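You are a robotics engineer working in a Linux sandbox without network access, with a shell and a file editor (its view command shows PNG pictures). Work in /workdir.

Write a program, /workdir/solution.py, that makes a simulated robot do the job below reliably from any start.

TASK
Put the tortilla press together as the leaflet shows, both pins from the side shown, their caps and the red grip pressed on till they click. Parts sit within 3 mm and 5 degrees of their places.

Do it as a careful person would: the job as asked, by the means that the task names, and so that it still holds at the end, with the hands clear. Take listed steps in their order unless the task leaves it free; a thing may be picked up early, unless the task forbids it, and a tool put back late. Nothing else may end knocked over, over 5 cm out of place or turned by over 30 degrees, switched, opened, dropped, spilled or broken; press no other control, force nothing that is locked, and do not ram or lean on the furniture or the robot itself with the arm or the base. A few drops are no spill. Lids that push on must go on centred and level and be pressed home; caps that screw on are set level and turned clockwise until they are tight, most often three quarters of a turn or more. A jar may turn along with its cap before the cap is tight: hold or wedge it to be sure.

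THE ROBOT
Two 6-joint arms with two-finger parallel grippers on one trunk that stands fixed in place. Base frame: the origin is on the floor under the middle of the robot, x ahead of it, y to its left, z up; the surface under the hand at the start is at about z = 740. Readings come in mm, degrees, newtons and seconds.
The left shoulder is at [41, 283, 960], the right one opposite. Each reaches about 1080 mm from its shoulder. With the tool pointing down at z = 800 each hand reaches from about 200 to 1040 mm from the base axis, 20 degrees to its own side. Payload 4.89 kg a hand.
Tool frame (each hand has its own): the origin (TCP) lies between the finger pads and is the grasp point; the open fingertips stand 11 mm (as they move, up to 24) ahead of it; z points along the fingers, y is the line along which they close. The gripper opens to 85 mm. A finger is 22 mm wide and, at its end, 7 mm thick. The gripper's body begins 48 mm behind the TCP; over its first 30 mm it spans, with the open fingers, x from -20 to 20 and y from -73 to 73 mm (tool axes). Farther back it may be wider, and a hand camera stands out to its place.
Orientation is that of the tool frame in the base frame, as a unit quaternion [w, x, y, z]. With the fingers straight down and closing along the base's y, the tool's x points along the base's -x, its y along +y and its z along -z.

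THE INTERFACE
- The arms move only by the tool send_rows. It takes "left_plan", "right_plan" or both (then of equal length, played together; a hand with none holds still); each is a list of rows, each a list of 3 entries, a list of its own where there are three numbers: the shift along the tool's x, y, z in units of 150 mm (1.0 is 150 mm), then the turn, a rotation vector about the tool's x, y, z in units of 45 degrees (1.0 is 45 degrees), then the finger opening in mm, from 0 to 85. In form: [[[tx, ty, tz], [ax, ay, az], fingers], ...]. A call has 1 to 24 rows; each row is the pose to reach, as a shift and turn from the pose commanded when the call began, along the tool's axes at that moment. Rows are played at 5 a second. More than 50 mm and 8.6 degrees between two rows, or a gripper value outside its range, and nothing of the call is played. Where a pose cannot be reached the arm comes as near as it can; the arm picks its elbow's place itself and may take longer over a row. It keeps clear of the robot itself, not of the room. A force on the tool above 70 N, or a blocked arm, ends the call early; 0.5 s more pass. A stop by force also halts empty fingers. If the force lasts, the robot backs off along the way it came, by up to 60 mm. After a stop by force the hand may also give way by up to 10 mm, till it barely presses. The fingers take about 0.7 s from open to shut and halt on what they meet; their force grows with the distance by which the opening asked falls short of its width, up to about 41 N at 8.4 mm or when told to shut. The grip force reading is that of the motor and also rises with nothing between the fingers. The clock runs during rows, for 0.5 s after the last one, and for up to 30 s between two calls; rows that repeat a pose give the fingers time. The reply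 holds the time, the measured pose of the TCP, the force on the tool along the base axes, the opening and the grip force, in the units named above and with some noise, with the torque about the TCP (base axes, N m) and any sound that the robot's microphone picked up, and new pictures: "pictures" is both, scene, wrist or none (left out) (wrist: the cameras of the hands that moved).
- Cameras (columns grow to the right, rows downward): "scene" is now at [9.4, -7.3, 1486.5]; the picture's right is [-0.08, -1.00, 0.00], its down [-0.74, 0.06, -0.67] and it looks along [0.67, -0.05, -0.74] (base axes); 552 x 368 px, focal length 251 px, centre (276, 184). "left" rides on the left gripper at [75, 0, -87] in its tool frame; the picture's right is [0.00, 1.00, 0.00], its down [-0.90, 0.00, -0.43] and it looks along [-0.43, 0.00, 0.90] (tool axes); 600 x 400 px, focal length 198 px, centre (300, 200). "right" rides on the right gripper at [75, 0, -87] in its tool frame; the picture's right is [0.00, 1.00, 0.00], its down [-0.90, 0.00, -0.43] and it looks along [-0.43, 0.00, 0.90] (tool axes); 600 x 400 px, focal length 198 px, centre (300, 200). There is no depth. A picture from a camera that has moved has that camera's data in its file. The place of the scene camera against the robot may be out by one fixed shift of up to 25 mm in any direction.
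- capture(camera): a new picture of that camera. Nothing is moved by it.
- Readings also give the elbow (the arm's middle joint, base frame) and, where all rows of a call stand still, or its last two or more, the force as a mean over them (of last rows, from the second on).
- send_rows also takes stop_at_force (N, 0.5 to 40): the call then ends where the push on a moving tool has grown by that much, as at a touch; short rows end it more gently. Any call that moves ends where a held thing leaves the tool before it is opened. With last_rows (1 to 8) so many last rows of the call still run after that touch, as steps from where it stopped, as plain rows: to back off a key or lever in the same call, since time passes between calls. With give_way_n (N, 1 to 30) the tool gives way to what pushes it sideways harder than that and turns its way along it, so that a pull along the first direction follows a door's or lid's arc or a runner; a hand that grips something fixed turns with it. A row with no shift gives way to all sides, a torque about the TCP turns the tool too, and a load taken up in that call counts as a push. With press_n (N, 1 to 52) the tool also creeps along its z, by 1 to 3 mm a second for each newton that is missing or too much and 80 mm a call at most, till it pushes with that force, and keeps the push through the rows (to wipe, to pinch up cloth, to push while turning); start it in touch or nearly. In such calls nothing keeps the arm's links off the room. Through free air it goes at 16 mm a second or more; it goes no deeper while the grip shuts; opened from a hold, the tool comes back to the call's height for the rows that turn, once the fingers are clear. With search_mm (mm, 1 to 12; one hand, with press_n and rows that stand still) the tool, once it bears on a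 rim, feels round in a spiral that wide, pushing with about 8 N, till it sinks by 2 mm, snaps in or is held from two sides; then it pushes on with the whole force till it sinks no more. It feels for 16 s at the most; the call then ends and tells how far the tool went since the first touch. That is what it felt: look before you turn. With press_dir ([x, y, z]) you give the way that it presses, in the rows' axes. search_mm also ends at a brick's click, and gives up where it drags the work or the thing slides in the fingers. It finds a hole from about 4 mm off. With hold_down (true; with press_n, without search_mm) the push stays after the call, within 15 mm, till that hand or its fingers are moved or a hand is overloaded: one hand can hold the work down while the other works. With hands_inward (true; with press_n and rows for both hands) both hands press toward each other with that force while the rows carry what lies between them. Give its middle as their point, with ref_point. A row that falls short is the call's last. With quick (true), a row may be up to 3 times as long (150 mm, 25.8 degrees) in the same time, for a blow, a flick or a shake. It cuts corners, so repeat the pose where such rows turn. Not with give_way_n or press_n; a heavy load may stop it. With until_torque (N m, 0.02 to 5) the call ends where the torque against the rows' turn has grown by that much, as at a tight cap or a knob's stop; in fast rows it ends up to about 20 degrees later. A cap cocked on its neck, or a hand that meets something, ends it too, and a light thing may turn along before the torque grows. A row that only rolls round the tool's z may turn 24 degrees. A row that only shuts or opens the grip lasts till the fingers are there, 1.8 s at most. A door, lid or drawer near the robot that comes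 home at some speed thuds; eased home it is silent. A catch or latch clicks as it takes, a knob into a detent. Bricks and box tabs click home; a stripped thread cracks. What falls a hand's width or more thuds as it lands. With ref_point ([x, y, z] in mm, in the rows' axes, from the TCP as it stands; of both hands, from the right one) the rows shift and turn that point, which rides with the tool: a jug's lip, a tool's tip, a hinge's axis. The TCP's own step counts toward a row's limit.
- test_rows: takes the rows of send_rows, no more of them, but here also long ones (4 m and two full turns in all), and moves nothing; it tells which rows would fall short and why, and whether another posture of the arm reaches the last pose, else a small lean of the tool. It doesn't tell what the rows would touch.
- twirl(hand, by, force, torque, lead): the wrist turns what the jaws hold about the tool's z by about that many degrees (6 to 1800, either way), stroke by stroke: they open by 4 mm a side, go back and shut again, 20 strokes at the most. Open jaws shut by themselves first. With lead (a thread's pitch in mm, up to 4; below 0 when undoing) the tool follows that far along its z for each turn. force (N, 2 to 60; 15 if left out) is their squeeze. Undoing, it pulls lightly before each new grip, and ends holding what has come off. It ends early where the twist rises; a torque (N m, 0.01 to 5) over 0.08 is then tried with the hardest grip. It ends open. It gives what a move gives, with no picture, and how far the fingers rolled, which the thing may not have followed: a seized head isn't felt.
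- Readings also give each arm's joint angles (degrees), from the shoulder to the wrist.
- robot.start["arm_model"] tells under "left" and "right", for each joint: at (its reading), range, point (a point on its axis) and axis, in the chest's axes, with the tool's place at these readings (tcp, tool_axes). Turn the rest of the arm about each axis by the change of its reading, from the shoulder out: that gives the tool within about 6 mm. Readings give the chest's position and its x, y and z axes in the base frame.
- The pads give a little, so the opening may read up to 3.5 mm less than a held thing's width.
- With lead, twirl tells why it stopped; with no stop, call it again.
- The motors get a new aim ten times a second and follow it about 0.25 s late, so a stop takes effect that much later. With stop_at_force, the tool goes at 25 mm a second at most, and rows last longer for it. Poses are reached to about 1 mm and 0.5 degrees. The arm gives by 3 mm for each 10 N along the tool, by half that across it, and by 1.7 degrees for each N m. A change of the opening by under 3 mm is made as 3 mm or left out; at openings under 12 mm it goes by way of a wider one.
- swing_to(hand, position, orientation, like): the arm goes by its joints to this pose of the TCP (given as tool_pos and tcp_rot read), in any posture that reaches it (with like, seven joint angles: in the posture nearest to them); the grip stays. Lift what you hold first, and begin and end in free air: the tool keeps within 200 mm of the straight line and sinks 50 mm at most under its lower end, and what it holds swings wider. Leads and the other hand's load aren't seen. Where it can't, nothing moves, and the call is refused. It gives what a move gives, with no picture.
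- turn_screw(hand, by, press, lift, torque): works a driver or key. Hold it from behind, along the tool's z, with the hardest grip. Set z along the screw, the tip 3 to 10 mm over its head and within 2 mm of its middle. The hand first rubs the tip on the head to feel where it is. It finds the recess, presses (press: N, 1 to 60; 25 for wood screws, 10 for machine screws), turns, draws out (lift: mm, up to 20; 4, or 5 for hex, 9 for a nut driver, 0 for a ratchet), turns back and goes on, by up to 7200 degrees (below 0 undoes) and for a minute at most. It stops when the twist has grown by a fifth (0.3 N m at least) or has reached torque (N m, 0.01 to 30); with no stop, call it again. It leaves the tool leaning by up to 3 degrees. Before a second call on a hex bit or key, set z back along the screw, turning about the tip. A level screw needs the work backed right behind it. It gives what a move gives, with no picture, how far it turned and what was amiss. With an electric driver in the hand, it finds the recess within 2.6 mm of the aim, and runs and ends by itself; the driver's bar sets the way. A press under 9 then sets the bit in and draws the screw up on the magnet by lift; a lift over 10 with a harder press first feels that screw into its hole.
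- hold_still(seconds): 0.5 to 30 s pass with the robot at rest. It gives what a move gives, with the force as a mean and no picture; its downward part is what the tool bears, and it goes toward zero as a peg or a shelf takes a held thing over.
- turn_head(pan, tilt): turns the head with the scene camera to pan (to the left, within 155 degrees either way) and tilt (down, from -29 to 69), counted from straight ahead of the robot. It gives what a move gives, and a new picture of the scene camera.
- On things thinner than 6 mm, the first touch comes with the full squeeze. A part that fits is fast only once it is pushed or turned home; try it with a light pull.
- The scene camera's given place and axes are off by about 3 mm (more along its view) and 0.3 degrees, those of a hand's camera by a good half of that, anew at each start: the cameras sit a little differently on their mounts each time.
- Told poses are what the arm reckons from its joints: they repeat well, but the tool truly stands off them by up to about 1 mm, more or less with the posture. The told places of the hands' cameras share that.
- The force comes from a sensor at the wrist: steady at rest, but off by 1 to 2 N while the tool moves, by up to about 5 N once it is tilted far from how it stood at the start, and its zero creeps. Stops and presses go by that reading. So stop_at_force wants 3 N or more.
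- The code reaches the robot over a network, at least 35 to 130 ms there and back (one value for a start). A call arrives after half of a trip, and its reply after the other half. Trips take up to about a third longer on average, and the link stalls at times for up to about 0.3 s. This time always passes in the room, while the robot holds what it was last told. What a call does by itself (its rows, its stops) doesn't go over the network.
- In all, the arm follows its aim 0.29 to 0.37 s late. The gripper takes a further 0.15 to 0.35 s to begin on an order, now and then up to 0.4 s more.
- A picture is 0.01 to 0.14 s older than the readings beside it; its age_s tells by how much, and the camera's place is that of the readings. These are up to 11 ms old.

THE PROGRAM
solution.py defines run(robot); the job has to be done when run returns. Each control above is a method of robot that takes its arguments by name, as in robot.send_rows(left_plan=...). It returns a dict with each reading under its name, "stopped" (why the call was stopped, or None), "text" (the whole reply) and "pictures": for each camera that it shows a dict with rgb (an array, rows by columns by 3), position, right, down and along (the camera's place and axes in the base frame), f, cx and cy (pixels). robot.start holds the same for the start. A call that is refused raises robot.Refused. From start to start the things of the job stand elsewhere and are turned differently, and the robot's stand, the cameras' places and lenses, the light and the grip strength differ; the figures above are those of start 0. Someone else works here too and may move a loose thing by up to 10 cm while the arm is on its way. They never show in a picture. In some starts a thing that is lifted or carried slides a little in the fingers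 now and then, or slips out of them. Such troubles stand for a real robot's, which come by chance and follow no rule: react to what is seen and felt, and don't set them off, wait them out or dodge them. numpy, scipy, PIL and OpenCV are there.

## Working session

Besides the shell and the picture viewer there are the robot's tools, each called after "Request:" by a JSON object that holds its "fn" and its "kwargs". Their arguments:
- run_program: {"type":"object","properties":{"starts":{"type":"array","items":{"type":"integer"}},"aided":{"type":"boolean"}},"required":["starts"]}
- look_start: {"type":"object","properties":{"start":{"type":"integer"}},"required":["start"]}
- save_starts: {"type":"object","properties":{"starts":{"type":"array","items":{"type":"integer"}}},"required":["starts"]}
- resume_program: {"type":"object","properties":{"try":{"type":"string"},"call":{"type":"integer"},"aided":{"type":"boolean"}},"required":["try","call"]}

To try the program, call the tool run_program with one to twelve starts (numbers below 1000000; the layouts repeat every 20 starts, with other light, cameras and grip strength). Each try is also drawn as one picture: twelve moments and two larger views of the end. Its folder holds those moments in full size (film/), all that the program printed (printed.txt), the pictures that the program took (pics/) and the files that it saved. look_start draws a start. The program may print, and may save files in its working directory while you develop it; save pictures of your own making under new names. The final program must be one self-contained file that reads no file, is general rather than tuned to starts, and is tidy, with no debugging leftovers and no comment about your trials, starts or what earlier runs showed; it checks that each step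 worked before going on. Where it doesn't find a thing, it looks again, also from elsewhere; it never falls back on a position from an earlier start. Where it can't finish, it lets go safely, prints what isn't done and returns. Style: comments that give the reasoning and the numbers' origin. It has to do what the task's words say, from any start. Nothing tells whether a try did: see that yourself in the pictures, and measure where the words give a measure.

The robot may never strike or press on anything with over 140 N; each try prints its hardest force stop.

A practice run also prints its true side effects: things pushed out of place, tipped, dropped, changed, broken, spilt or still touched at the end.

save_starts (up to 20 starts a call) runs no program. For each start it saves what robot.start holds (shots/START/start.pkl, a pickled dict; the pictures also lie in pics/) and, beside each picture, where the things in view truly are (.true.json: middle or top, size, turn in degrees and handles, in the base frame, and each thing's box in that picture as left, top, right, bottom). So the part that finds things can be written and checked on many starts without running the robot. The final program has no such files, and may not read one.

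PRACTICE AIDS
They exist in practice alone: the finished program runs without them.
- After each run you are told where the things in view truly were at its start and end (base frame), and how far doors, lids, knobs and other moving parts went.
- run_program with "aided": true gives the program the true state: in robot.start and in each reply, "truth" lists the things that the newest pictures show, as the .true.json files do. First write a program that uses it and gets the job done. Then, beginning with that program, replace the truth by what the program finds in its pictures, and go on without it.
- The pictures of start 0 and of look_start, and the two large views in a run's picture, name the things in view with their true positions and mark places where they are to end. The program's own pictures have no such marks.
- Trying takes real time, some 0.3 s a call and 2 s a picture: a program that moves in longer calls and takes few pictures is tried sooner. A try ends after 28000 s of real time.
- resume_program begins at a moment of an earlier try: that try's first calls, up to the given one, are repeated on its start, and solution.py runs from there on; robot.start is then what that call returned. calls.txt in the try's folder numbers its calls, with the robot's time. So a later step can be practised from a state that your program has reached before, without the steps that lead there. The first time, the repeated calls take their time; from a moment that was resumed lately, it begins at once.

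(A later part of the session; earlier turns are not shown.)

```bash
cd /workdir; ls runs | tail -5; grep -v recognise runs/028_start73/log.txt | grep -E "^==|  off|Looking|work place|inspect" | cut -c1-330 | head -60
```

```text
027_start83
028_start73
029_start80
030_start83
031_start76
  fit 40 inspect [13, 14] base 0.60 e [ 0.6  0.1 -0.4] -0.5 t0 | plate 0.94 e [0.  0.1 0.1] 0.2 t0 | pin 0.68 e [ 0.4 -0.2 -0.4] 79.3 t90 | cap 0.98 e [ 0.6  0.6 -0.4] 94.5 t90 | lever 0.82 e [ 0.4 -0.5 -0.5] 0.2 t90 | pin 0.92 e [ 0.2  0.2 -0.8] 78.6 t90
  off plate [1.1 0.3] plate's pin [0.1 0.3] plate's cap [0.1 0.1] lever [1.9 0.2] lever's pin [0.6 0.4]
== ('slide_on', "lever's cap") 892s #29 cpu 6
Looking again: the cap lies too near the press.
  work place [490 -75 740] from [535.6  -2.8 740. ] -91.46622021877755
  fit 466 inspect [23, 24] base 0.58 e [ 1.9 -0.7  0.1] -0.5 t0 | plate 0.94 e [ 1.4 -0.5  0.6] 0.3 t0 | pin 0.76 e [ 1.6 -0.9  0.1] 79.2 t90 | cap 0.99 e [ 1.7 -0.1  0.2] 94.4 t90 | lever 0.80 e [ 1.6 -1.2  0.1] -0.0 t90 | pin 0.96 e [ 1.4 -0.6  0.2] 78.6 t90
  fit 467 inspect [25, 26] base 0.41 e [ 1.9 -1.7  0.1] 0.3 t0 | plate 0.93 e [ 1.5 -0.2  0.6] 0.9 t0 | pin 0.36 e [ 0.5 -2.8  0.1] 78.9 t89 | cap 0.27 e [ 0.2 -3.6  0.1] 103.2 t89 | lever 0.78 e [ 1.6 -0.4  0.1] -0.1 t90 | pin 0.92 e [ 1.6 -0.7  0.2] 85.6 t89
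  fit 468 inspect [25, 26] base 0.42 e [ 2.  -2.1  0.1] 0.6 t0 | plate 0.95 e [ 1.6 -0.1  0.6] 0.4 t0 | pin 0.40 e [ 0.4 -3.7  0.2] 79.1 t89 | cap 0.41 e [ 0.2 -4.3  0.1] 103.4 t89 | lever 0.81 e [ 1.6 -0.4  0.1] -0.1 t90 | pin 0.92 e [ 1.7 -0.6  0.2] 85.1 t89
  fit 469 inspect [25, 26] base 0.54 e [ 2.1 -0.5  0.1] -0.5 t0 | plate 0.94 e [1.7 0.1 0.6] -0.1 t0 | pin 0.81 e [ 1.3 -0.   0.1] 78.2 t89 | cap 0.99 e [ 0.8 -0.5  0.1] 102.4 t89 | lever 0.78 e [ 1.7 -0.5  0.1] -0.1 t90 | pin 0.92 e [ 1.8 -0.7  0.2] 85.9 t89
  fit 470 inspect [27, 28] base 0.60 e [ 1.9 -1.  -0.1] -0.2 t0 | plate 0.88 e [ 1.3 -0.4  0.4] 1.8 t0 | pin 0.62 e [ 1.1 -0.8 -0.1] 84.4 t89 | cap 0.96 e [ 1.  -0.2 -0. ] 125.8 t89 | lever 0.80 e [ 2.2 -0.5 -0.1] -0.5 t90 | pin 0.91 e [ 2.2 -0.8  0. ] 89.3 t90
  fit 471 inspect [29, 30] base 0.52 e [ 2.  -1.5 -0.1] -0.0 t0 | plate 0.88 e [ 1.3 -1.1  0.4] 3.7 t0 | pin 0.68 e [ 1.  -1.  -0.1] 84.5 t89 | cap 0.96 e [ 0.8 -0.5 -0.1] 167.8 t89 | lever 0.79 e [ 2.1 -1.1 -0.1] 0.2 t90 | pin 0.81 e [ 2.5 -1.2 -0.1] 89.7 t89
  fit 472 inspect [31, 32] base 0.54 e [ 2.  -1.2 -0.1] 0.0 t0 | plate 0.88 e [ 1.3 -1.4  0.4] 7.1 t0 | pin 0.45 e [ 1.2 -0.1 -0.1] 85.6 t89 | cap 0.96 e [ 0.9  0.1 -0.1] -162.1 t89 | lever 0.78 e [ 2.1 -0.2 -0.1] -0.6 t90 | pin 0.94 e [ 2.4 -1.  -0.1] 89.6 t90
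  fit 473 inspect [31, 32] base 0.35 e [ 1.5 -2.8  0. ] 1.1 t0 | plate 0.83 e [ 1.2 -1.4  0.6] 7.0 t0 | pin 0.22 e [ 0.  -4.1  0.1] 86.5 t89 | cap 0.02 e [-1.2 -3.8  0.1] -161.2 t89 | lever 0.78 e [ 2.1 -0.1  0. ] -0.7 t90 | pin 0.92 e [ 2.2 -0.9  0.1] 89.2 t90
  fit 474 inspect [31, 32] base 0.56 e [ 2.  -0.6 -0.2] -0.4 t0 | plate 0.90 e [1.4 0.2 0.4] 0.2 t0 | pin 0.67 e [ 1.2  0.1 -0.2] 85.1 t89 | cap 0.99 e [ 0.9  0.2 -0.2] -162.4 t89 | lever 0.50 e [ 2.3 -1.3 -0.2] 0.1 t90 | pin 0.93 e [ 2.4 -1.  -0.1] 90.1 t90
  fit 475 inspect [31, 32] base 0.33 e [ 1.4 -3.7  0.1] 1.6 t0 | plate 0.84 e [ 1.2 -1.5  0.6] 7.5 t0 | pin 0.16 e [-0.4 -6.1  0.1] 87.1 t89 | cap 0.05 e [-2.  -5.8  0.1] -160.6 t89 | lever 0.75 e [ 2.1 -0.2  0.1] -0.6 t90 | pin 0.75 e [ 2.1 -0.8  0. ] 88.1 t90
  fit 476 inspect [31, 32] base 0.54 e [ 1.9 -0.2 -0.2] -0.7 t0 | plate 0.91 e [1.3 0.3 0.4] 0.1 t0 | pin 0.62 e [ 1.2  0.  -0.2] 84.9 t89 | cap 0.99 e [ 0.8  0.2 -0.2] -162.6 t89 | lever 0.54 e [ 2.2 -1.1 -0.2] 0.0 t90 | pin 0.85 e [ 2.3 -1.  -0. ] 90.8 t90
  fit 477 inspect [39, 40] base 0.56 e [ 0.9 -0.5 -0.6] -0.1 t0 | plate 0.88 e [ 0.1  0.2 -0.1] 0.5 t0 | pin 0.55 e [-0.1 -0.6 -0.5] 85.4 t89 | cap 0.99 e [-0.3 -0.  -0.6] -162.3 t89 | lever 0.83 e [ 1.  -0.  -0.6] -0.3 t90 | pin 0.87 e [ 1.3 -0.4 -0.7] 89.6 t90
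  fit 478 inspect [39, 40] base 0.37 e [ 0.4 -3.  -0.4] 1.4 t0 | plate 0.85 e [-0.1 -2.6  0.1] 12.2 t0 | pin 0.13 e [-1.1 -4.4 -0.3] 86.8 t89 | cap 0.01 e [-1.8 -4.1 -0.4] -160.7 t89 | lever 0.83 e [ 0.9 -0.  -0.4] -0.3 t90 | pin 0.85 e [ 1.2 -0.4 -0.6] 89.3 t90
  fit 479 inspect [39, 40] base 0.56 e [ 0.8 -0.4 -0.5] -0.2 t0 | plate 0.91 e [0.1 0.3 0. ] -0.3 t0 | pin 0.55 e [-0.  -0.5 -0.5] 85.4 t89 | cap 0.99 e [-0.3 -0.1 -0.5] -162.3 t89 | lever 0.76 e [ 0.9  0.1 -0.5] -0.4 t90 | pin 0.88 e [ 1.2 -0.5 -0.6] 90.1 t90
  fit 480 inspect [39, 40] base 0.30 e [ 0.1 -5.9 -0.3] 3.2 t0 | plate 0.86 e [ 0.  -2.5  0.2] 11.4 t0 | pin 0.01 e [ -1.6 -10.4  -0.2] 88.8 t89 | cap 0.55 e [ -4.9 -16.   -0.2] -158.9 t89 | lever 0.86 e [ 0.8 -0.  -0.3] -0.3 t90 | pin 0.75 e [ 1.1 -0.3 -0.5] 88.8 t90
  fit 481 inspect [39, 40] base 0.50 e [ 1.   1.4 -0.6] -1.3 t0 | plate 0.90 e [ 0.2  0.3 -0.1] 0.1 t0 | pin 0.21 e [ 0.8  3.4 -0.6] 84.6 t89 | cap 0.40 e [ 0.5  4.9 -0.5] -163.4 t89 | lever 0.77 e [ 1.   0.1 -0.6] -0.4 t90 | pin 0.85 e [ 1.2 -0.5 -0.6] 90.7 t90
  off plate [1.7 0. ] plate's pin [0.7 0.9] plate's cap [0.5 0.7] lever [18.3  0.6] lever's pin [0.1 1.3]
== ('slide_on', "lever's cap") 1041s #117 cpu 30
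  fit 890 inspect [46, 47] base 0.55 e [ 0.8 -0.4 -0.7] -0.1 t0 | plate 0.90 e [ 0.2  0.5 -0.1] -0.6 t0 | pin 0.44 e [-0.2 -0.6 -0.6] 84.6 t89 | cap 0.99 e [-0.3 -0.  -0.6] -164.3 t89 | lever 0.83 e [ 1.1 -0.7 -0.7] -0.0 t90 | pin 0.73 e [ 1.3  0.4 -0.8] 89.5 t90 | cap 0.99 e [ 0.2 -0.3 -1. ] 89.1 t90
  fit 891 inspect [46, 47] base 0.32 e [-0.  -4.4 -0.4] 2.5 t0 | plate 0.92 e [ 0.1 -0.5  0.1] 3.2 t0 | pin 0.12 e [-2.  -9.  -0.4] 86.9 t89 | cap 0.16 e [ -4.9 -15.6  -0.3] -161.7 t89 | lever 0.85 e [ 1.  -0.7 -0.5] 0.0 t90 | pin 0.70 e [ 1.3  0.5 -0.6] 89.3 t90 | cap 0.98 e [ 0.1 -0.3 -0.8] 88.7 t90
  fit 892 inspect [46, 47] base 0.56 e [ 0.8 -0.3 -0.7] -0.2 t0 | plate 0.90 e [ 0.2  0.5 -0.1] -0.6 t0 | pin 0.44 e [-0.1 -0.6 -0.6] 84.5 t89 | cap 0.99 e [-0.3 -0.  -0.6] -164.4 t89 | lever 0.81 e [ 1.1 -0.7 -0.7] -0.0 t90 | pin 0.70 e [ 0.4  0.5 -1. ] 91.8 t90 | cap 0.98 e [ 0.1 -0.2 -0.8] 91.6 t90
  fit 893 inspect [46, 47] base 0.31 e [-0.  -4.9 -0.5] 2.8 t0 | plate 0.91 e [ 0.1 -0.7  0.1] 4.0 t0 | pin 0.08 e [ -2.1 -10.1  -0.4] 87.3 t89 | cap 0.31 e [ -4.8 -15.7  -0.5] -161.3 t89 | lever 0.84 e [ 1.  -0.7 -0.5] 0.0 t90 | pin 0.68 e [ 2.1  0.4 -0.5] 87.0 t90 | cap 0.83 e [ 0.5 -0.4 -1. ] 85.9 t90
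  fit 894 inspect [46, 47] base 0.53 e [ 0.9  0.  -0.6] -0.4 t0 | plate 0.90 e [ 0.1  0.3 -0.1] 0.0 t0 | pin 0.42 e [-0.1 -0.5 -0.6] 84.3 t89 | cap 0.99 e [-0.3  0.  -0.6] -164.5 t89 | lever 0.83 e [ 1.  -0.7 -0.7] -0.0 t90 | pin 0.57 e [-0.5  0.5 -1.1] 94.4 t90 | cap 0.88 e [-0.3 -0.3 -0.6] 94.4 t90
  off plate [1.7 0.1] plate's pin [0.5 0.8] plate's cap [0.5 0.5] lever [15.7  0.5] lever's pin [0.9 1.2] lever's cap [1.4 1.2]
== ('press_home', "lever's cap") 1113s #149 cpu 48
  fit 895 inspect [48, 49] base 0.52 e [ 0.7 -0.3 -0.5] -0.2 t0 | plate 0.91 e [0.1 0.2 0. ] -0.0 t0 | pin 0.41 e [-0.3 -0.6 -0.5] 84.5 t89 | cap 0.98 e [-0.2 -0.1 -0.5] -178.3 t89 | lever 0.83 e [ 0.4 -0.5 -0.5] -0.5 t90 | pin 0.73 e [ 0.2 -0.1 -0.7] 90.4 t89 | cap 1.00 e [ 0.8 -0.  -0.7] 89.8 t89
  fit 896 inspect [48, 49] base 0.52 e [ 0.7 -0.5 -0.5] -0.1 t0 | plate 0.92 e [0.1 0.1 0. ] 0.6 t0 | pin 0.41 e [-0.3 -0.7 -0.5] 84.6 t89 | cap 0.98 e [-0.2 -0.1 -0.5] -178.3 t89 | lever 0.83 e [ 0.3 -0.4 -0.5] -0.5 t90 | pin 0.70 e [ 1.  -0.2 -0.5] 88.0 t89 | cap 0.98 e [ 1.  -0.1 -0.9] 87.2 t89
  fit 897 inspect [48, 49] base 0.51 e [ 0.7 -0.3 -0.5] -0.2 t0 | plate 0.91 e [0.1 0.5 0. ] -1.0 t0 | pin 0.42 e [-0.3 -0.6 -0.5] 84.5 t89 | cap 0.98 e [-0.2 -0.1 -0.5] -178.4 t89 | lever 0.81 e [ 0.4 -0.5 -0.5] -0.5 t90 | pin 0.70 e [-0.8  0.  -0.8] 92.7 t89 | cap 0.97 e [ 0.6  0.  -0.6] 92.5 t89
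  fit 898 inspect [48, 49] base 0.29 e [-0.1 -5.1 -0.4] 2.9 t0 | plate 0.90 e [-0.  -0.7  0.1] 3.6 t0 | pin 0.00 e [ -1.7 -10.6  -0.3] 87.5 t89 | cap 0.48 e [ -4.9 -15.9  -0.4] -175.3 t89 | lever 0.83 e [ 0.3 -0.5 -0.4] -0.5 t90 | pin 0.65 e [ 0.9 -0.1 -0.4] 88.0 t89 | cap 0.98 e [ 0.9 -0.1 -0.7] 87.2 t89
  fit 899 inspect [48, 49] base 0.52 e [ 1.1  1.9 -0.6] -1.6 t0 | plate 0.85 e [ 0.2  1.2 -0. ] -3.9 t0 | pin 0.17 e [ 0.8  4.4 -0.5] 83.2 t89 | cap 0.35 e [ 0.6  4.9 -0.5] -179.8 t89 | lever 0.72 e [ 0.3 -0.4 -0.6] -0.5 t90 | pin 0.63 e [-1.2 -0.  -0.9] 94.1 t89 | cap 0.88 e [ 0.3  0.1 -0.5] 94.1 t89
  off plate [0.9 0.1] plate's pin [0.4 0.8] plate's cap [0.3 0.4] lever [13.7  0.3] lever's pin [0.4 1.1] lever's cap [0.2 0.3]
== ('centre', 'lever') 1150s #165 cpu 51
  fit 900 inspect [50, 51] base 0.53 e [ 0.7 -0.1 -0.6] -0.2 t0 | plate 0.91 e [ 0.4  0.5 -0. ] -0.4 t0 | pin 0.57 e [ 0.1 -0.3 -0.5] 84.6 t89 | cap 0.99 e [ 0.1  0.1 -0.5] 178.6 t89 | lever 0.34 e [-0.6 -6.9 -0.6] 4.4 t90 | pin 0.93 e [ 0.4  0.1 -0.8] 90.8 t90 | cap 0.99 e [ 0.2  0.  -0.9] 90.7 t90
  fit 901 inspect [50, 51] base 0.54 e [ 0.6 -0.2 -0.6] -0.1 t0 | plate 0.91 e [ 0.4  0.5 -0. ] -0.4 t0 | pin 0.58 e [ 0.  -0.3 -0.6] 84.7 t89 | cap 0.96 e [ 0.   0.1 -0.5] 178.7 t89 | lever 0.34 e [-0.6 -6.9 -0.6] 4.3 t90 | pin 0.94 e [ 1.2  0.  -0.7] 88.7 t90 | cap 0.98 e [ 0.3 -0.  -0.9] 88.2 t90
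  fit 902 inspect [50, 51] base 0.52 e [ 0.7 -0.  -0.6] -0.3 t0 | plate 0.91 e [ 0.4  0.5 -0. ] -0.4 t0 | pin 0.58 e [ 0.1 -0.3 -0.6] 84.5 t89 | cap 0.99 e [ 0.1  0.2 -0.5] 178.6 t89 | lever 0.35 e [-0.6 -6.9 -0.6] 4.4 t90 | pin 0.79 e [-0.4  0.2 -1. ] 93.4 t90 | cap 0.91 e [-0.1  0.1 -0.7] 93.6 t90
  fit 903 inspect [50, 51] base 0.31 e [ 0.1 -3.9 -0.5] 2.2 t0 | plate 0.91 e [0.3 0.2 0.1] 0.6 t0 | pin 0.17 e [-1.8 -8.3 -0.4] 86.8 t89 | cap 0.00 e [-2.4 -9.7 -0.5] -179.0 t89 | lever 0.36 e [-0.7 -6.9 -0.5] 4.4 t90 | pin 0.91 e [ 1.4  0.  -0.6] 88.1 t90 | cap 0.94 e [ 0.3 -0.1 -0.8] 87.5 t90
  fit 904 inspect [50, 51] base 0.45 e [ 1.   1.4 -0.5] -1.2 t0 | plate 0.91 e [0.4 0.5 0. ] -0.1 t0 | pin 0.32 e [ 0.8  2.4 -0.5] 83.9 t89 | cap 0.42 e [ 0.6  3.4 -0.4] 177.7 t89 | lever 0.32 e [-0.6 -7.  -0.5] 4.4 t90 | pin 0.58 e [-0.8  0.3 -1.1] 95.5 t90 | cap 0.75 e [-0.6  0.1 -0.5] 95.8 t90
  off plate [1.1 0.5] plate's pin [0.5 0.3] plate's cap [0.3 0.1] lever [16.1  0.6] lever's pin [0.4 1.6] lever's cap [0.2 0.1]
== ('centre', 'lever') 1184s #178 cpu 53
  fit 905 inspect [52, 53] base 0.52 e [ 0.5 -0.3 -0.6] -0.2 t0 | plate 0.90 e [ 0.3  0.4 -0.1] -0.4 t0 | pin 0.49 e [-0.  -0.4 -0.5] 84.6 t89 | cap 0.97 e [ 0.1  0.1 -0.5] 173.6 t89 | lever 0.36 e [-0.7 -7.6 -0.6] 4.4 t90 | pin 0.89 e [-0.8  0.1 -0.7] 90.6 t90 | cap 0.93 e [ 0.   0.1 -0.9] 90.8 t90
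  fit 906 inspect [52, 53] base 0.53 e [ 0.5 -0.3 -0.6] -0.2 t0 | plate 0.90 e [ 0.3  0.4 -0.1] -0.4 t0 | pin 0.48 e [-0.1 -0.4 -0.5] 84.7 t89 | cap 0.98 e [ 0.1  0.1 -0.5] 173.6 t89 | lever 0.36 e [-0.7 -7.6 -0.6] 4.4 t90 | pin 0.89 e [ 0.1 -0.  -0.7] 88.4 t90 | cap 0.90 e [ 0.2  0.  -0.9] 88.1 t90
  fit 907 inspect [52, 53] base 0.50 e [ 0.5 -0.2 -0.6] -0.3 t0 | plate 0.90 e [ 0.3  0.4 -0. ] -0.4 t0 | pin 0.48 e [-0.  -0.3 -0.5] 84.6 t89 | cap 0.97 e [ 0.1  0.1 -0.5] 173.5 t89 | lever 0.37 e [-0.7 -7.7 -0.6] 4.5 t90 | pin 0.87 e [-1.7  0.2 -0.8] 93.0 t90 | cap 0.84 e [-0.3  0.1 -0.7] 93.6 t90
  fit 908 inspect [52, 53] base 0.31 e [ 0.2 -3.5 -0.5] 1.8 t0 | plate 0.92 e [0.2 0.3 0. ] -0.1 t0 | pin 0.11 e [-1.5 -7.1 -0.4] 86.5 t89 | cap 0.00 e [-1.9 -6.8 -0.4] 175.7 t89 | lever 0.36 e [-0.8 -7.6 -0.5] 4.4 t90 | pin 0.87 e [ 0.4 -0.  -0.5] 87.6 t90 | cap 0.82 e [ 0.3 -0.1 -0.8] 87.1 t90
  fit 909 inspect [52, 53] base 0.47 e [ 1.   2.  -0.5] -1.6 t0 | plate 0.84 e [ 0.3  1.2 -0. ] -3.4 t0 | pin 0.22 e [ 1.   4.  -0.5] 83.3 t89 | cap 0.19 e [ 1.1  4.6 -0.4] 172.2 t89 | lever 0.34 e [-0.8 -7.7 -0.5] 4.5 t90 | pin 0.78 e [-2.2  0.3 -0.9] 94.5 t90 | cap 0.72 e [-0.7  0.1 -0.6] 95.4 t90
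  off plate [1.  0.5] plate's pin [0.5 0.3] plate's cap [0.4 0.1] lever [15.8  0.6] lever's pin [0.5 1.5] lever's cap [0.  0.1]
== ('centre', 'lever') 1217s #191 cpu 56
  fit 910 inspect [54, 55] base 0.53 e [ 0.6 -0.4 -0.4] -0.1 t0 | plate 0.91 e [0.3 0.3 0.1] -0.3 t0 | pin 0.67 e [ 0.  -0.6 -0.4] 84.8 t89 | cap 0.98 e [-0.1 -0.1 -0.4] 170.7 t89 | lever 0.37 e [-0.5 -7.7 -0.4] 4.7 t90 | pin 0.91 e [-0.6  0.2 -0.5] 90.6 t90 | cap 0.90 e [ 0.2  0.2 -0.8] 90.9 t90
  fit 911 inspect [54, 55] base 0.53 e [ 0.6 -0.5 -0.4] -0.0 t0 | plate 0.91 e [0.3 0.3 0.1] -0.3 t0 | pin 0.67 e [-0.  -0.6 -0.4] 84.9 t89 | cap 0.98 e [-0.1 -0.1 -0.4] 170.7 t89 | lever 0.37 e [-0.5 -7.7 -0.4] 4.6 t90 | pin 0.92 e [ 0.3  0.1 -0.4] 88.5 t90 | cap 0.85 e [ 0.4  0.1 -0.7] 88.3 t90
  fit 912 inspect [54, 55] base 0.52 e [ 0.6 -0.3 -0.4] -0.2 t0 | plate 0.91 e [0.3 0.3 0.1] -0.3 t0 | pin 0.68 e [ 0.1 -0.6 -0.4] 84.8 t89 | cap 0.98 e [-0.1 -0.1 -0.3] 170.6 t89 | lever 0.36 e [-0.5 -7.7 -0.4] 4.7 t90 | pin 0.84 e [-1.5  0.3 -0.6] 93.0 t90 | cap 0.83 e [-0.2  0.2 -0.6] 93.8 t90
  fit 913 inspect [54, 55] base 0.31 e [ 0.2 -4.1 -0.4] 2.3 t0 | plate 0.92 e [0.3 0.2 0.2] -0.1 t0 | pin 0.18 e [-1.8 -8.5 -0.2] 87.0 t89 | cap 0.03 e [ -2.  -12.3  -0.4] 173.2 t89 | lever 0.37 e [-0.6 -7.7 -0.4] 4.7 t90 | pin 0.88 e [ 0.5  0.1 -0.3] 87.8 t90 | cap 0.82 e [ 0.4  0.  -0.6] 87.6 t90
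  fit 914 inspect [54, 55] base 0.46 e [ 1.   1.7 -0.4] -1.4 t0 | plate 0.85 e [0.4 1.  0.1] -3.2 t0 | pin 0.37 e [ 1.1  3.4 -0.4] 83.7 t89 | cap 0.38 e [ 0.6  4.1 -0.2] 169.3 t89 | lever 0.34 e [-0.6 -7.7 -0.4] 4.7 t90 | pin 0.74 e [-2.   0.4 -0.7] 94.6 t90 | cap 0.73 e [-0.6  0.3 -0.5] 95.6 t90
  off plate [1.1 0.5] plate's pin [0.6 0.2] plate's cap [0.5 0.2] lever [16.   0.7] lever's pin [0.5 1.3] lever's cap [0.  0.2]
== ('centre', 'lever') 1250s #204 cpu 59
  fit 915 inspect [56, 57] base 0.53 e [ 0.4 -0.3 -0.5] -0.2 t0 | plate 0.91 e [0.2 0.2 0.1] 0.1 t0 | pin 0.56 e [-0.2 -0.6 -0.4] 84.8 t89 | cap 0.99 e [-0.  -0.1 -0.4] 166.5 t89 | lever 0.38 e [-0.8 -7.7 -0.5] 4.6 t90 | pin 0.89 e [-0.6  0.2 -0.7] 90.4 t90 | cap 0.93 e [ 0.   0.1 -0.9] 90.8 t90
  fit 916 inspect [56, 57] base 0.53 e [ 0.4 -0.5 -0.5] -0.0 t0 | plate 0.91 e [0.2 0.3 0. ] 0.0 t0 | pin 0.56 e [-0.2 -0.6 -0.4] 84.9 t89 | cap 0.99 e [-0.  -0.1 -0.4] 166.6 t89 | lever 0.38 e [-0.7 -7.7 -0.5] 4.6 t90 | pin 0.88 e [ 0.3  0.1 -0.6] 88.3 t90 | cap 0.87 e [ 0.2  0.  -0.8] 88.2 t90
```

```bash
cd /workdir && grep -v recognise runs/030_start83/log.txt | cut -c1-380 | tail -32
```

```text
  fit 402 inspect [40, 41] base 0.51 e [ 1.5  0.  -0.2] 0.3 t0 | plate 0.96 e [0.3 0.3 0.3] -0.2 t0 | pin 0.68 e [ 0.4 -0.2  0.9] 88.4 t90 | cap 0.62 e [0.2 0.  0.9] -90.6 t90 | lever 0.62 e [ 0.4  0.  -0.2] 0.1 t90 | pin 0.91 e [-0.2  0.  -0.1] 92.6 t89 | cap 1.00 e [ 1.4  0.2 -0.1] 89.9 t89 | grip 0.00 e [-12.1 -14.6   0.9] -85.7 t90
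  fit 403 inspect [40, 41] base 0.52 e [ 1.5  0.  -0.2] 0.3 t0 | plate 0.94 e [0.3 0.3 0.4] -0.1 t0 | pin 0.66 e [ 0.4 -0.3  0.9] 88.4 t90 | cap 0.62 e [0.2 0.  0.9] -90.6 t90 | lever 0.60 e [ 0.4  0.  -0.2] 0.1 t90 | pin 0.92 e [-0.2  0.  -0.1] 92.7 t89 | cap 1.00 e [ 1.4  0.2 -0.1] 89.9 t89 | grip 0.00 e [-27.1 -15.7   0.9] -85.7 t90
  fit 404 inspect [40, 41] base 0.50 e [ 1.5  0.3 -0.1] 0.1 t0 | plate 0.97 e [0.2 0.3 0.4] -0.1 t0 | pin 0.66 e [ 0.4 -0.2  1. ] 88.3 t90 | cap 0.90 e [0.2 0.  0.9] -90.7 t90 | lever 0.83 e [ 0.3  0.9 -0.1] -0.5 t90 | pin 0.85 e [0.4 0.1 0.2] 89.9 t89 | cap 0.95 e [ 1.7  0.2 -0.3] 87.1 t89 | grip 0.97 e [0.5 0.4 0.8] -89.6 t90
  off plate [0.5 0.3] plate's pin [0.2 0.7] plate's cap [0.9 0.4] lever [16.8  0.6] lever's pin [0.6 2.1] lever's cap [0.3 1.1] grip [15.7  1.4]
== ('press_home', 'grip') 1346s #138 cpu 39
   1358s #141 touch_with r [386.5  57.4 816.3] F [-1.7  0.6  0.4] gap 0.0 TOUCH 
   1363s #143 touch_with l [670.3  61.3 807.9] F [ 0.3 -1.   0.3] gap 0.0 TOUCH 
   1364s #144 press_home l [670.3  61.4 808. ] F [ 2.2 -1.8  0.4] gap 0.0 r [386.7  57.3 816.4] F [-3.1  0.9  0.5] gap 0.0  
   1365s #145 press_home l [670.1  61.4 808.1] F [ 7.9 -0.3  0.3] gap 0.0 r [387.2  57.4 816. ] F [-8.2  0.4  1.1] gap 0.0  
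   1366s #146 press_home l [670.   61.4 808.2] F [11.4 -1.5  0.6] gap 0.0 r [387.5  57.4 815.9] F [-12.    0.2   2.3] gap 0.0  
   1367s #147 press_home l [669.9  61.4 808.2] F [15.1 -2.7  0.6] gap 0.0 r [387.7  57.4 815.7] F [-15.1   0.5   2.9] gap 0.0  
   1368s #148 press_home l [669.8  61.4 808.3] F [19.7 -1.1  0.5] gap 0.0 r [387.7  57.3 815.5] F [-18.1   0.6   3.1] gap 0.0  
   1370s #149 press_home l [669.9  61.2 808.3] F [22.5 -1.8  0.2] gap 0.0 r [388.8  57.  816.4] F [-19.2  -1.2   3.6] gap 0.0  ['heard: snap']
   1372s #150 press_home l [678.2  61.9 807.5] F [-1.3 -0.9  0.6] gap 0.0 r [378.1  57.5 816.7] F [0.5 1.1 0.3] gap 0.0  
  fit 405 inspect [42, 43] base 0.53 e [ 1.4 -0.2 -0.2] 0.3 t0 | plate 0.97 e [0.2 0.  0.3] 0.0 t0 | pin 0.66 e [ 0.3 -0.5  0.8] 87.4 t90 | cap 0.60 e [ 0.1 -0.1  0.8] -90.6 t90 | lever 0.64 e [ 0.3 -0.2 -0.2] 0.2 t90 | pin 0.93 e [ 1.5 -0.1 -0.3] 92.4 t89 | cap 0.98 e [ 0.3  0.  -0.1] 87.5 t89 | grip 0.05 e [  0.7 -13.8  -0.2] -85.7 t90
  fit 406 inspect [42, 43] base 0.53 e [ 1.4 -0.2 -0.2] 0.3 t0 | plate 0.97 e [0.2 0.  0.3] -0.0 t0 | pin 0.66 e [ 0.3 -0.5  0.8] 87.4 t90 | cap 0.60 e [ 0.2 -0.1  0.8] -90.6 t90 | lever 0.63 e [ 0.3 -0.2 -0.2] 0.2 t90 | pin 0.93 e [ 1.5 -0.1 -0.3] 92.4 t89 | cap 0.98 e [ 0.3  0.  -0.1] 87.5 t89 | grip 0.00 e [-13.3 -14.9  -0.2] -85.7 t90
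  fit 407 inspect [42, 43] base 0.53 e [ 1.4 -0.2 -0.2] 0.3 t0 | plate 0.94 e [0.2 0.1 0.3] -0.1 t0 | pin 0.63 e [ 0.3 -0.5  0.8] 87.4 t90 | cap 0.60 e [ 0.2 -0.1  0.9] -90.6 t90 | lever 0.60 e [ 0.3 -0.2 -0.2] 0.2 t90 | pin 0.93 e [ 1.5 -0.1 -0.3] 92.4 t89 | cap 0.98 e [ 0.3  0.  -0.1] 87.5 t89 | grip 0.00 e [-28.2 -16.   -0.1] -85.7 t90
  fit 408 inspect [42, 43] base 0.56 e [ 1.3 -0.2 -0.2] 0.3 t0 | plate 0.98 e [0.2 0.1 0.3] -0.1 t0 | pin 0.62 e [ 0.3 -0.5  0.8] 87.5 t90 | cap 1.00 e [ 0.  -0.2  0.9] -90.5 t90 | lever 0.37 e [ 0.5  6.7 -0.2] -4.4 t90 | pin 0.78 e [ 2.  -0.1 -0. ] 89.7 t89 | cap 0.81 e [ 0.9  0.  -0.4] 84.4 t89 | grip 0.13 e [ 0.5 -3.3 -0.1] -88.8 t90
  fit 409 inspect [42, 43] base 0.56 e [ 1.4 -0.2 -0.2] 0.3 t0 | plate 0.98 e [0.2 0.1 0.3] -0.1 t0 | pin 0.62 e [ 0.3 -0.5  0.8] 87.5 t90 | cap 1.00 e [ 0.  -0.2  0.9] -90.5 t90 | lever 0.36 e [ 0.4  6.7 -0.2] -4.4 t90 | pin 0.78 e [ 2.  -0.1 -0. ] 89.8 t89 | cap 0.80 e [ 0.9  0.  -0.4] 84.4 t89 | grip 0.00 e [-13.9  -3.6  -0.1] -88.7 t90
  fit 410 inspect [42, 43] base 0.54 e [ 1.4 -0.2 -0.2] 0.3 t0 | plate 0.93 e [0.2 0.1 0.3] -0.1 t0 | pin 0.62 e [ 0.3 -0.5  0.9] 87.5 t90 | cap 0.89 e [ 0.  -0.2  0.9] -90.5 t90 | lever 0.32 e [ 0.4  6.6 -0.2] -4.4 t90 | pin 0.77 e [ 2.  -0.1 -0. ] 89.7 t89 | cap 0.80 e [ 0.9  0.  -0.4] 84.4 t89 | grip 0.01 e [-28.6  -4.   -0.1] -88.7 t90
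  fit 411 inspect [42, 43] base 0.50 e [ 1.4  0.9 -0.3] -0.3 t0 | plate 0.87 e [0.2 0.1 0.2] -0.3 t0 | pin 0.61 e [ 0.6 -0.4  0.8] 86.8 t90 | cap 0.00 e [0.4 1.5 0.8] -91.2 t90 | lever 0.29 e [ 0.7  7.7 -0.3] -5.1 t90 | pin 0.92 e [ 0.8 -0.1 -0.5] 94.2 t89 | cap 0.99 e [0.2 0.  0. ] 89.6 t89 | grip 0.02 e [  1.9 -22.   -0.2] -83.3 t90
  fit 412 inspect [42, 43] base 0.49 e [ 1.5  0.9 -0.3] -0.4 t0 | plate 0.87 e [0.2 0.1 0.2] -0.3 t0 | pin 0.61 e [ 0.6 -0.4  0.8] 86.8 t90 | cap 0.00 e [0.4 1.5 0.8] -91.2 t90 | lever 0.29 e [ 0.7  7.7 -0.3] -5.1 t90 | pin 0.92 e [ 0.9 -0.2 -0.5] 94.1 t89 | cap 0.99 e [0.2 0.  0. ] 89.6 t89 | grip 0.00 e [-12.3 -23.6  -0.3] -83.4 t90
  fit 413 inspect [42, 43] base 0.47 e [ 1.5  0.4 -0.3] -0.1 t0 | plate 0.91 e [0.2 0.1 0.2] -0.4 t0 | pin 0.64 e [ 0.5 -0.4  0.8] 87.1 t90 | cap 0.00 e [0.3 0.6 0.8] -90.9 t90 | lever 0.29 e [ 0.7  7.7 -0.3] -5.0 t90 | pin 0.92 e [ 0.8 -0.1 -0.5] 94.4 t89 | cap 0.99 e [0.2 0.  0.1] 89.8 t89 | grip 0.00 e [-27.1 -26.5  -0.2] -83.1 t90
  fit 414 inspect [42, 43] base 0.41 e [ 1.6 -2.8 -0.1] 1.9 t0 | plate 0.97 e [0.2 0.  0.4] -0.1 t0 | pin 0.24 e [ 0.2 -6.4  0.9] 88.9 t90 | cap 0.00 e [-0.3 -6.3  0.9] -88.9 t90 | lever 0.38 e [ 0.4  6.7 -0.1] -4.4 t90 | pin 0.70 e [ 2.3 -0.   0.1] 88.4 t89 | cap 0.70 e [ 1.3  0.  -0.5] 82.9 t89 | grip 0.97 e [ 0.5  0.6 -0.1] -89.7 t90
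  fit 415 inspect [42, 43] base 0.41 e [ 1.7 -2.8 -0.2] 1.9 t0 | plate 0.97 e [0.2 0.  0.3] -0.1 t0 | pin 0.24 e [ 0.2 -6.5  0.9] 88.9 t90 | cap 0.00 e [-0.2 -6.3  0.9] -88.9 t90 | lever 0.38 e [ 0.5  6.7 -0.2] -4.5 t90 | pin 0.72 e [ 2.4 -0.   0.1] 88.4 t89 | cap 0.70 e [ 1.3  0.  -0.6] 83.0 t89 | grip 0.72 e [-13.1   0.6  -0.1] -90.0 t90
  fit 416 inspect [42, 43] base 0.38 e [ 1.8 -2.9 -0.3] 2.0 t0 | plate 0.86 e [ 0.3 -0.9  0.2] 4.0 t0 | pin 0.28 e [ 0.2 -6.8  0.8] 89.0 t90 | cap 0.00 e [-0.2 -6.6  0.8] -88.8 t90 | lever 0.33 e [ 0.5  6.7 -0.3] -4.4 t90 | pin 0.73 e [ 2.4 -0.   0. ] 88.5 t89 | cap 0.71 e [ 1.3  0.1 -0.6] 83.1 t89 | grip 0.56 e [-28.5   0.7  -0.2] -90.4 t90
  fit 417 inspect [42, 43] base 0.56 e [ 1.5  1.6 -0.3] -0.8 t0 | plate 0.86 e [0.2 0.4 0.2] -1.3 t0 | pin 0.35 e [ 0.7 -0.1  0.8] 86.4 t90 | cap 0.00 e [0.6 3.  0.7] -91.7 t90 | lever 0.30 e [ 0.8  7.  -0.3] -4.6 t90 | pin 0.91 e [ 0.1 -0.2 -0.6] 96.1 t89 | cap 0.94 e [-0.  -0.   0.2] 91.9 t89 | grip 0.00 e [  3.9 -30.8  -0.3] -80.8 t90
  fit 418 inspect [42, 43] base 0.56 e [ 1.5  1.6 -0.3] -0.8 t0 | plate 0.86 e [0.2 0.4 0.2] -1.3 t0 | pin 0.36 e [ 0.7 -0.1  0.8] 86.4 t90 | cap 0.00 e [0.6 3.1 0.7] -91.7 t90 | lever 0.30 e [ 0.8  7.  -0.3] -4.6 t90 | pin 0.91 e [ 0.1 -0.2 -0.6] 96.1 t89 | cap 0.94 e [-0.  -0.   0.2] 91.9 t89 | grip 0.00 e [-10.9 -33.2  -0.3] -80.8 t90
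  fit 419 inspect [42, 43] base 0.49 e [ 1.6  0.8 -0.3] -0.3 t0 | plate 0.87 e [0.2 0.2 0.2] -0.4 t0 | pin 0.55 e [ 0.6 -0.3  0.7] 86.8 t90 | cap 0.71 e [ 0.5 -0.   0.7] -91.2 t90 | lever 0.30 e [ 0.8  6.8 -0.3] -4.5 t90 | pin 0.89 e [ 0.  -0.2 -0.7] 96.6 t89 | cap 0.91 e [-0.1 -0.   0.2] 92.4 t89 | grip 0.00 e [-25.3 -37.5  -0.3] -80.3 t90
  off plate [0.8 0.2] plate's pin [0.2 0.6] plate's cap [0.3 0.2] lever [15.3  0.3] lever's pin [0.5 2.1] lever's cap [0.3 0.9] grip [ 0. 30.]
== None 1384s #156 cpu 48
Not done: grip.
```

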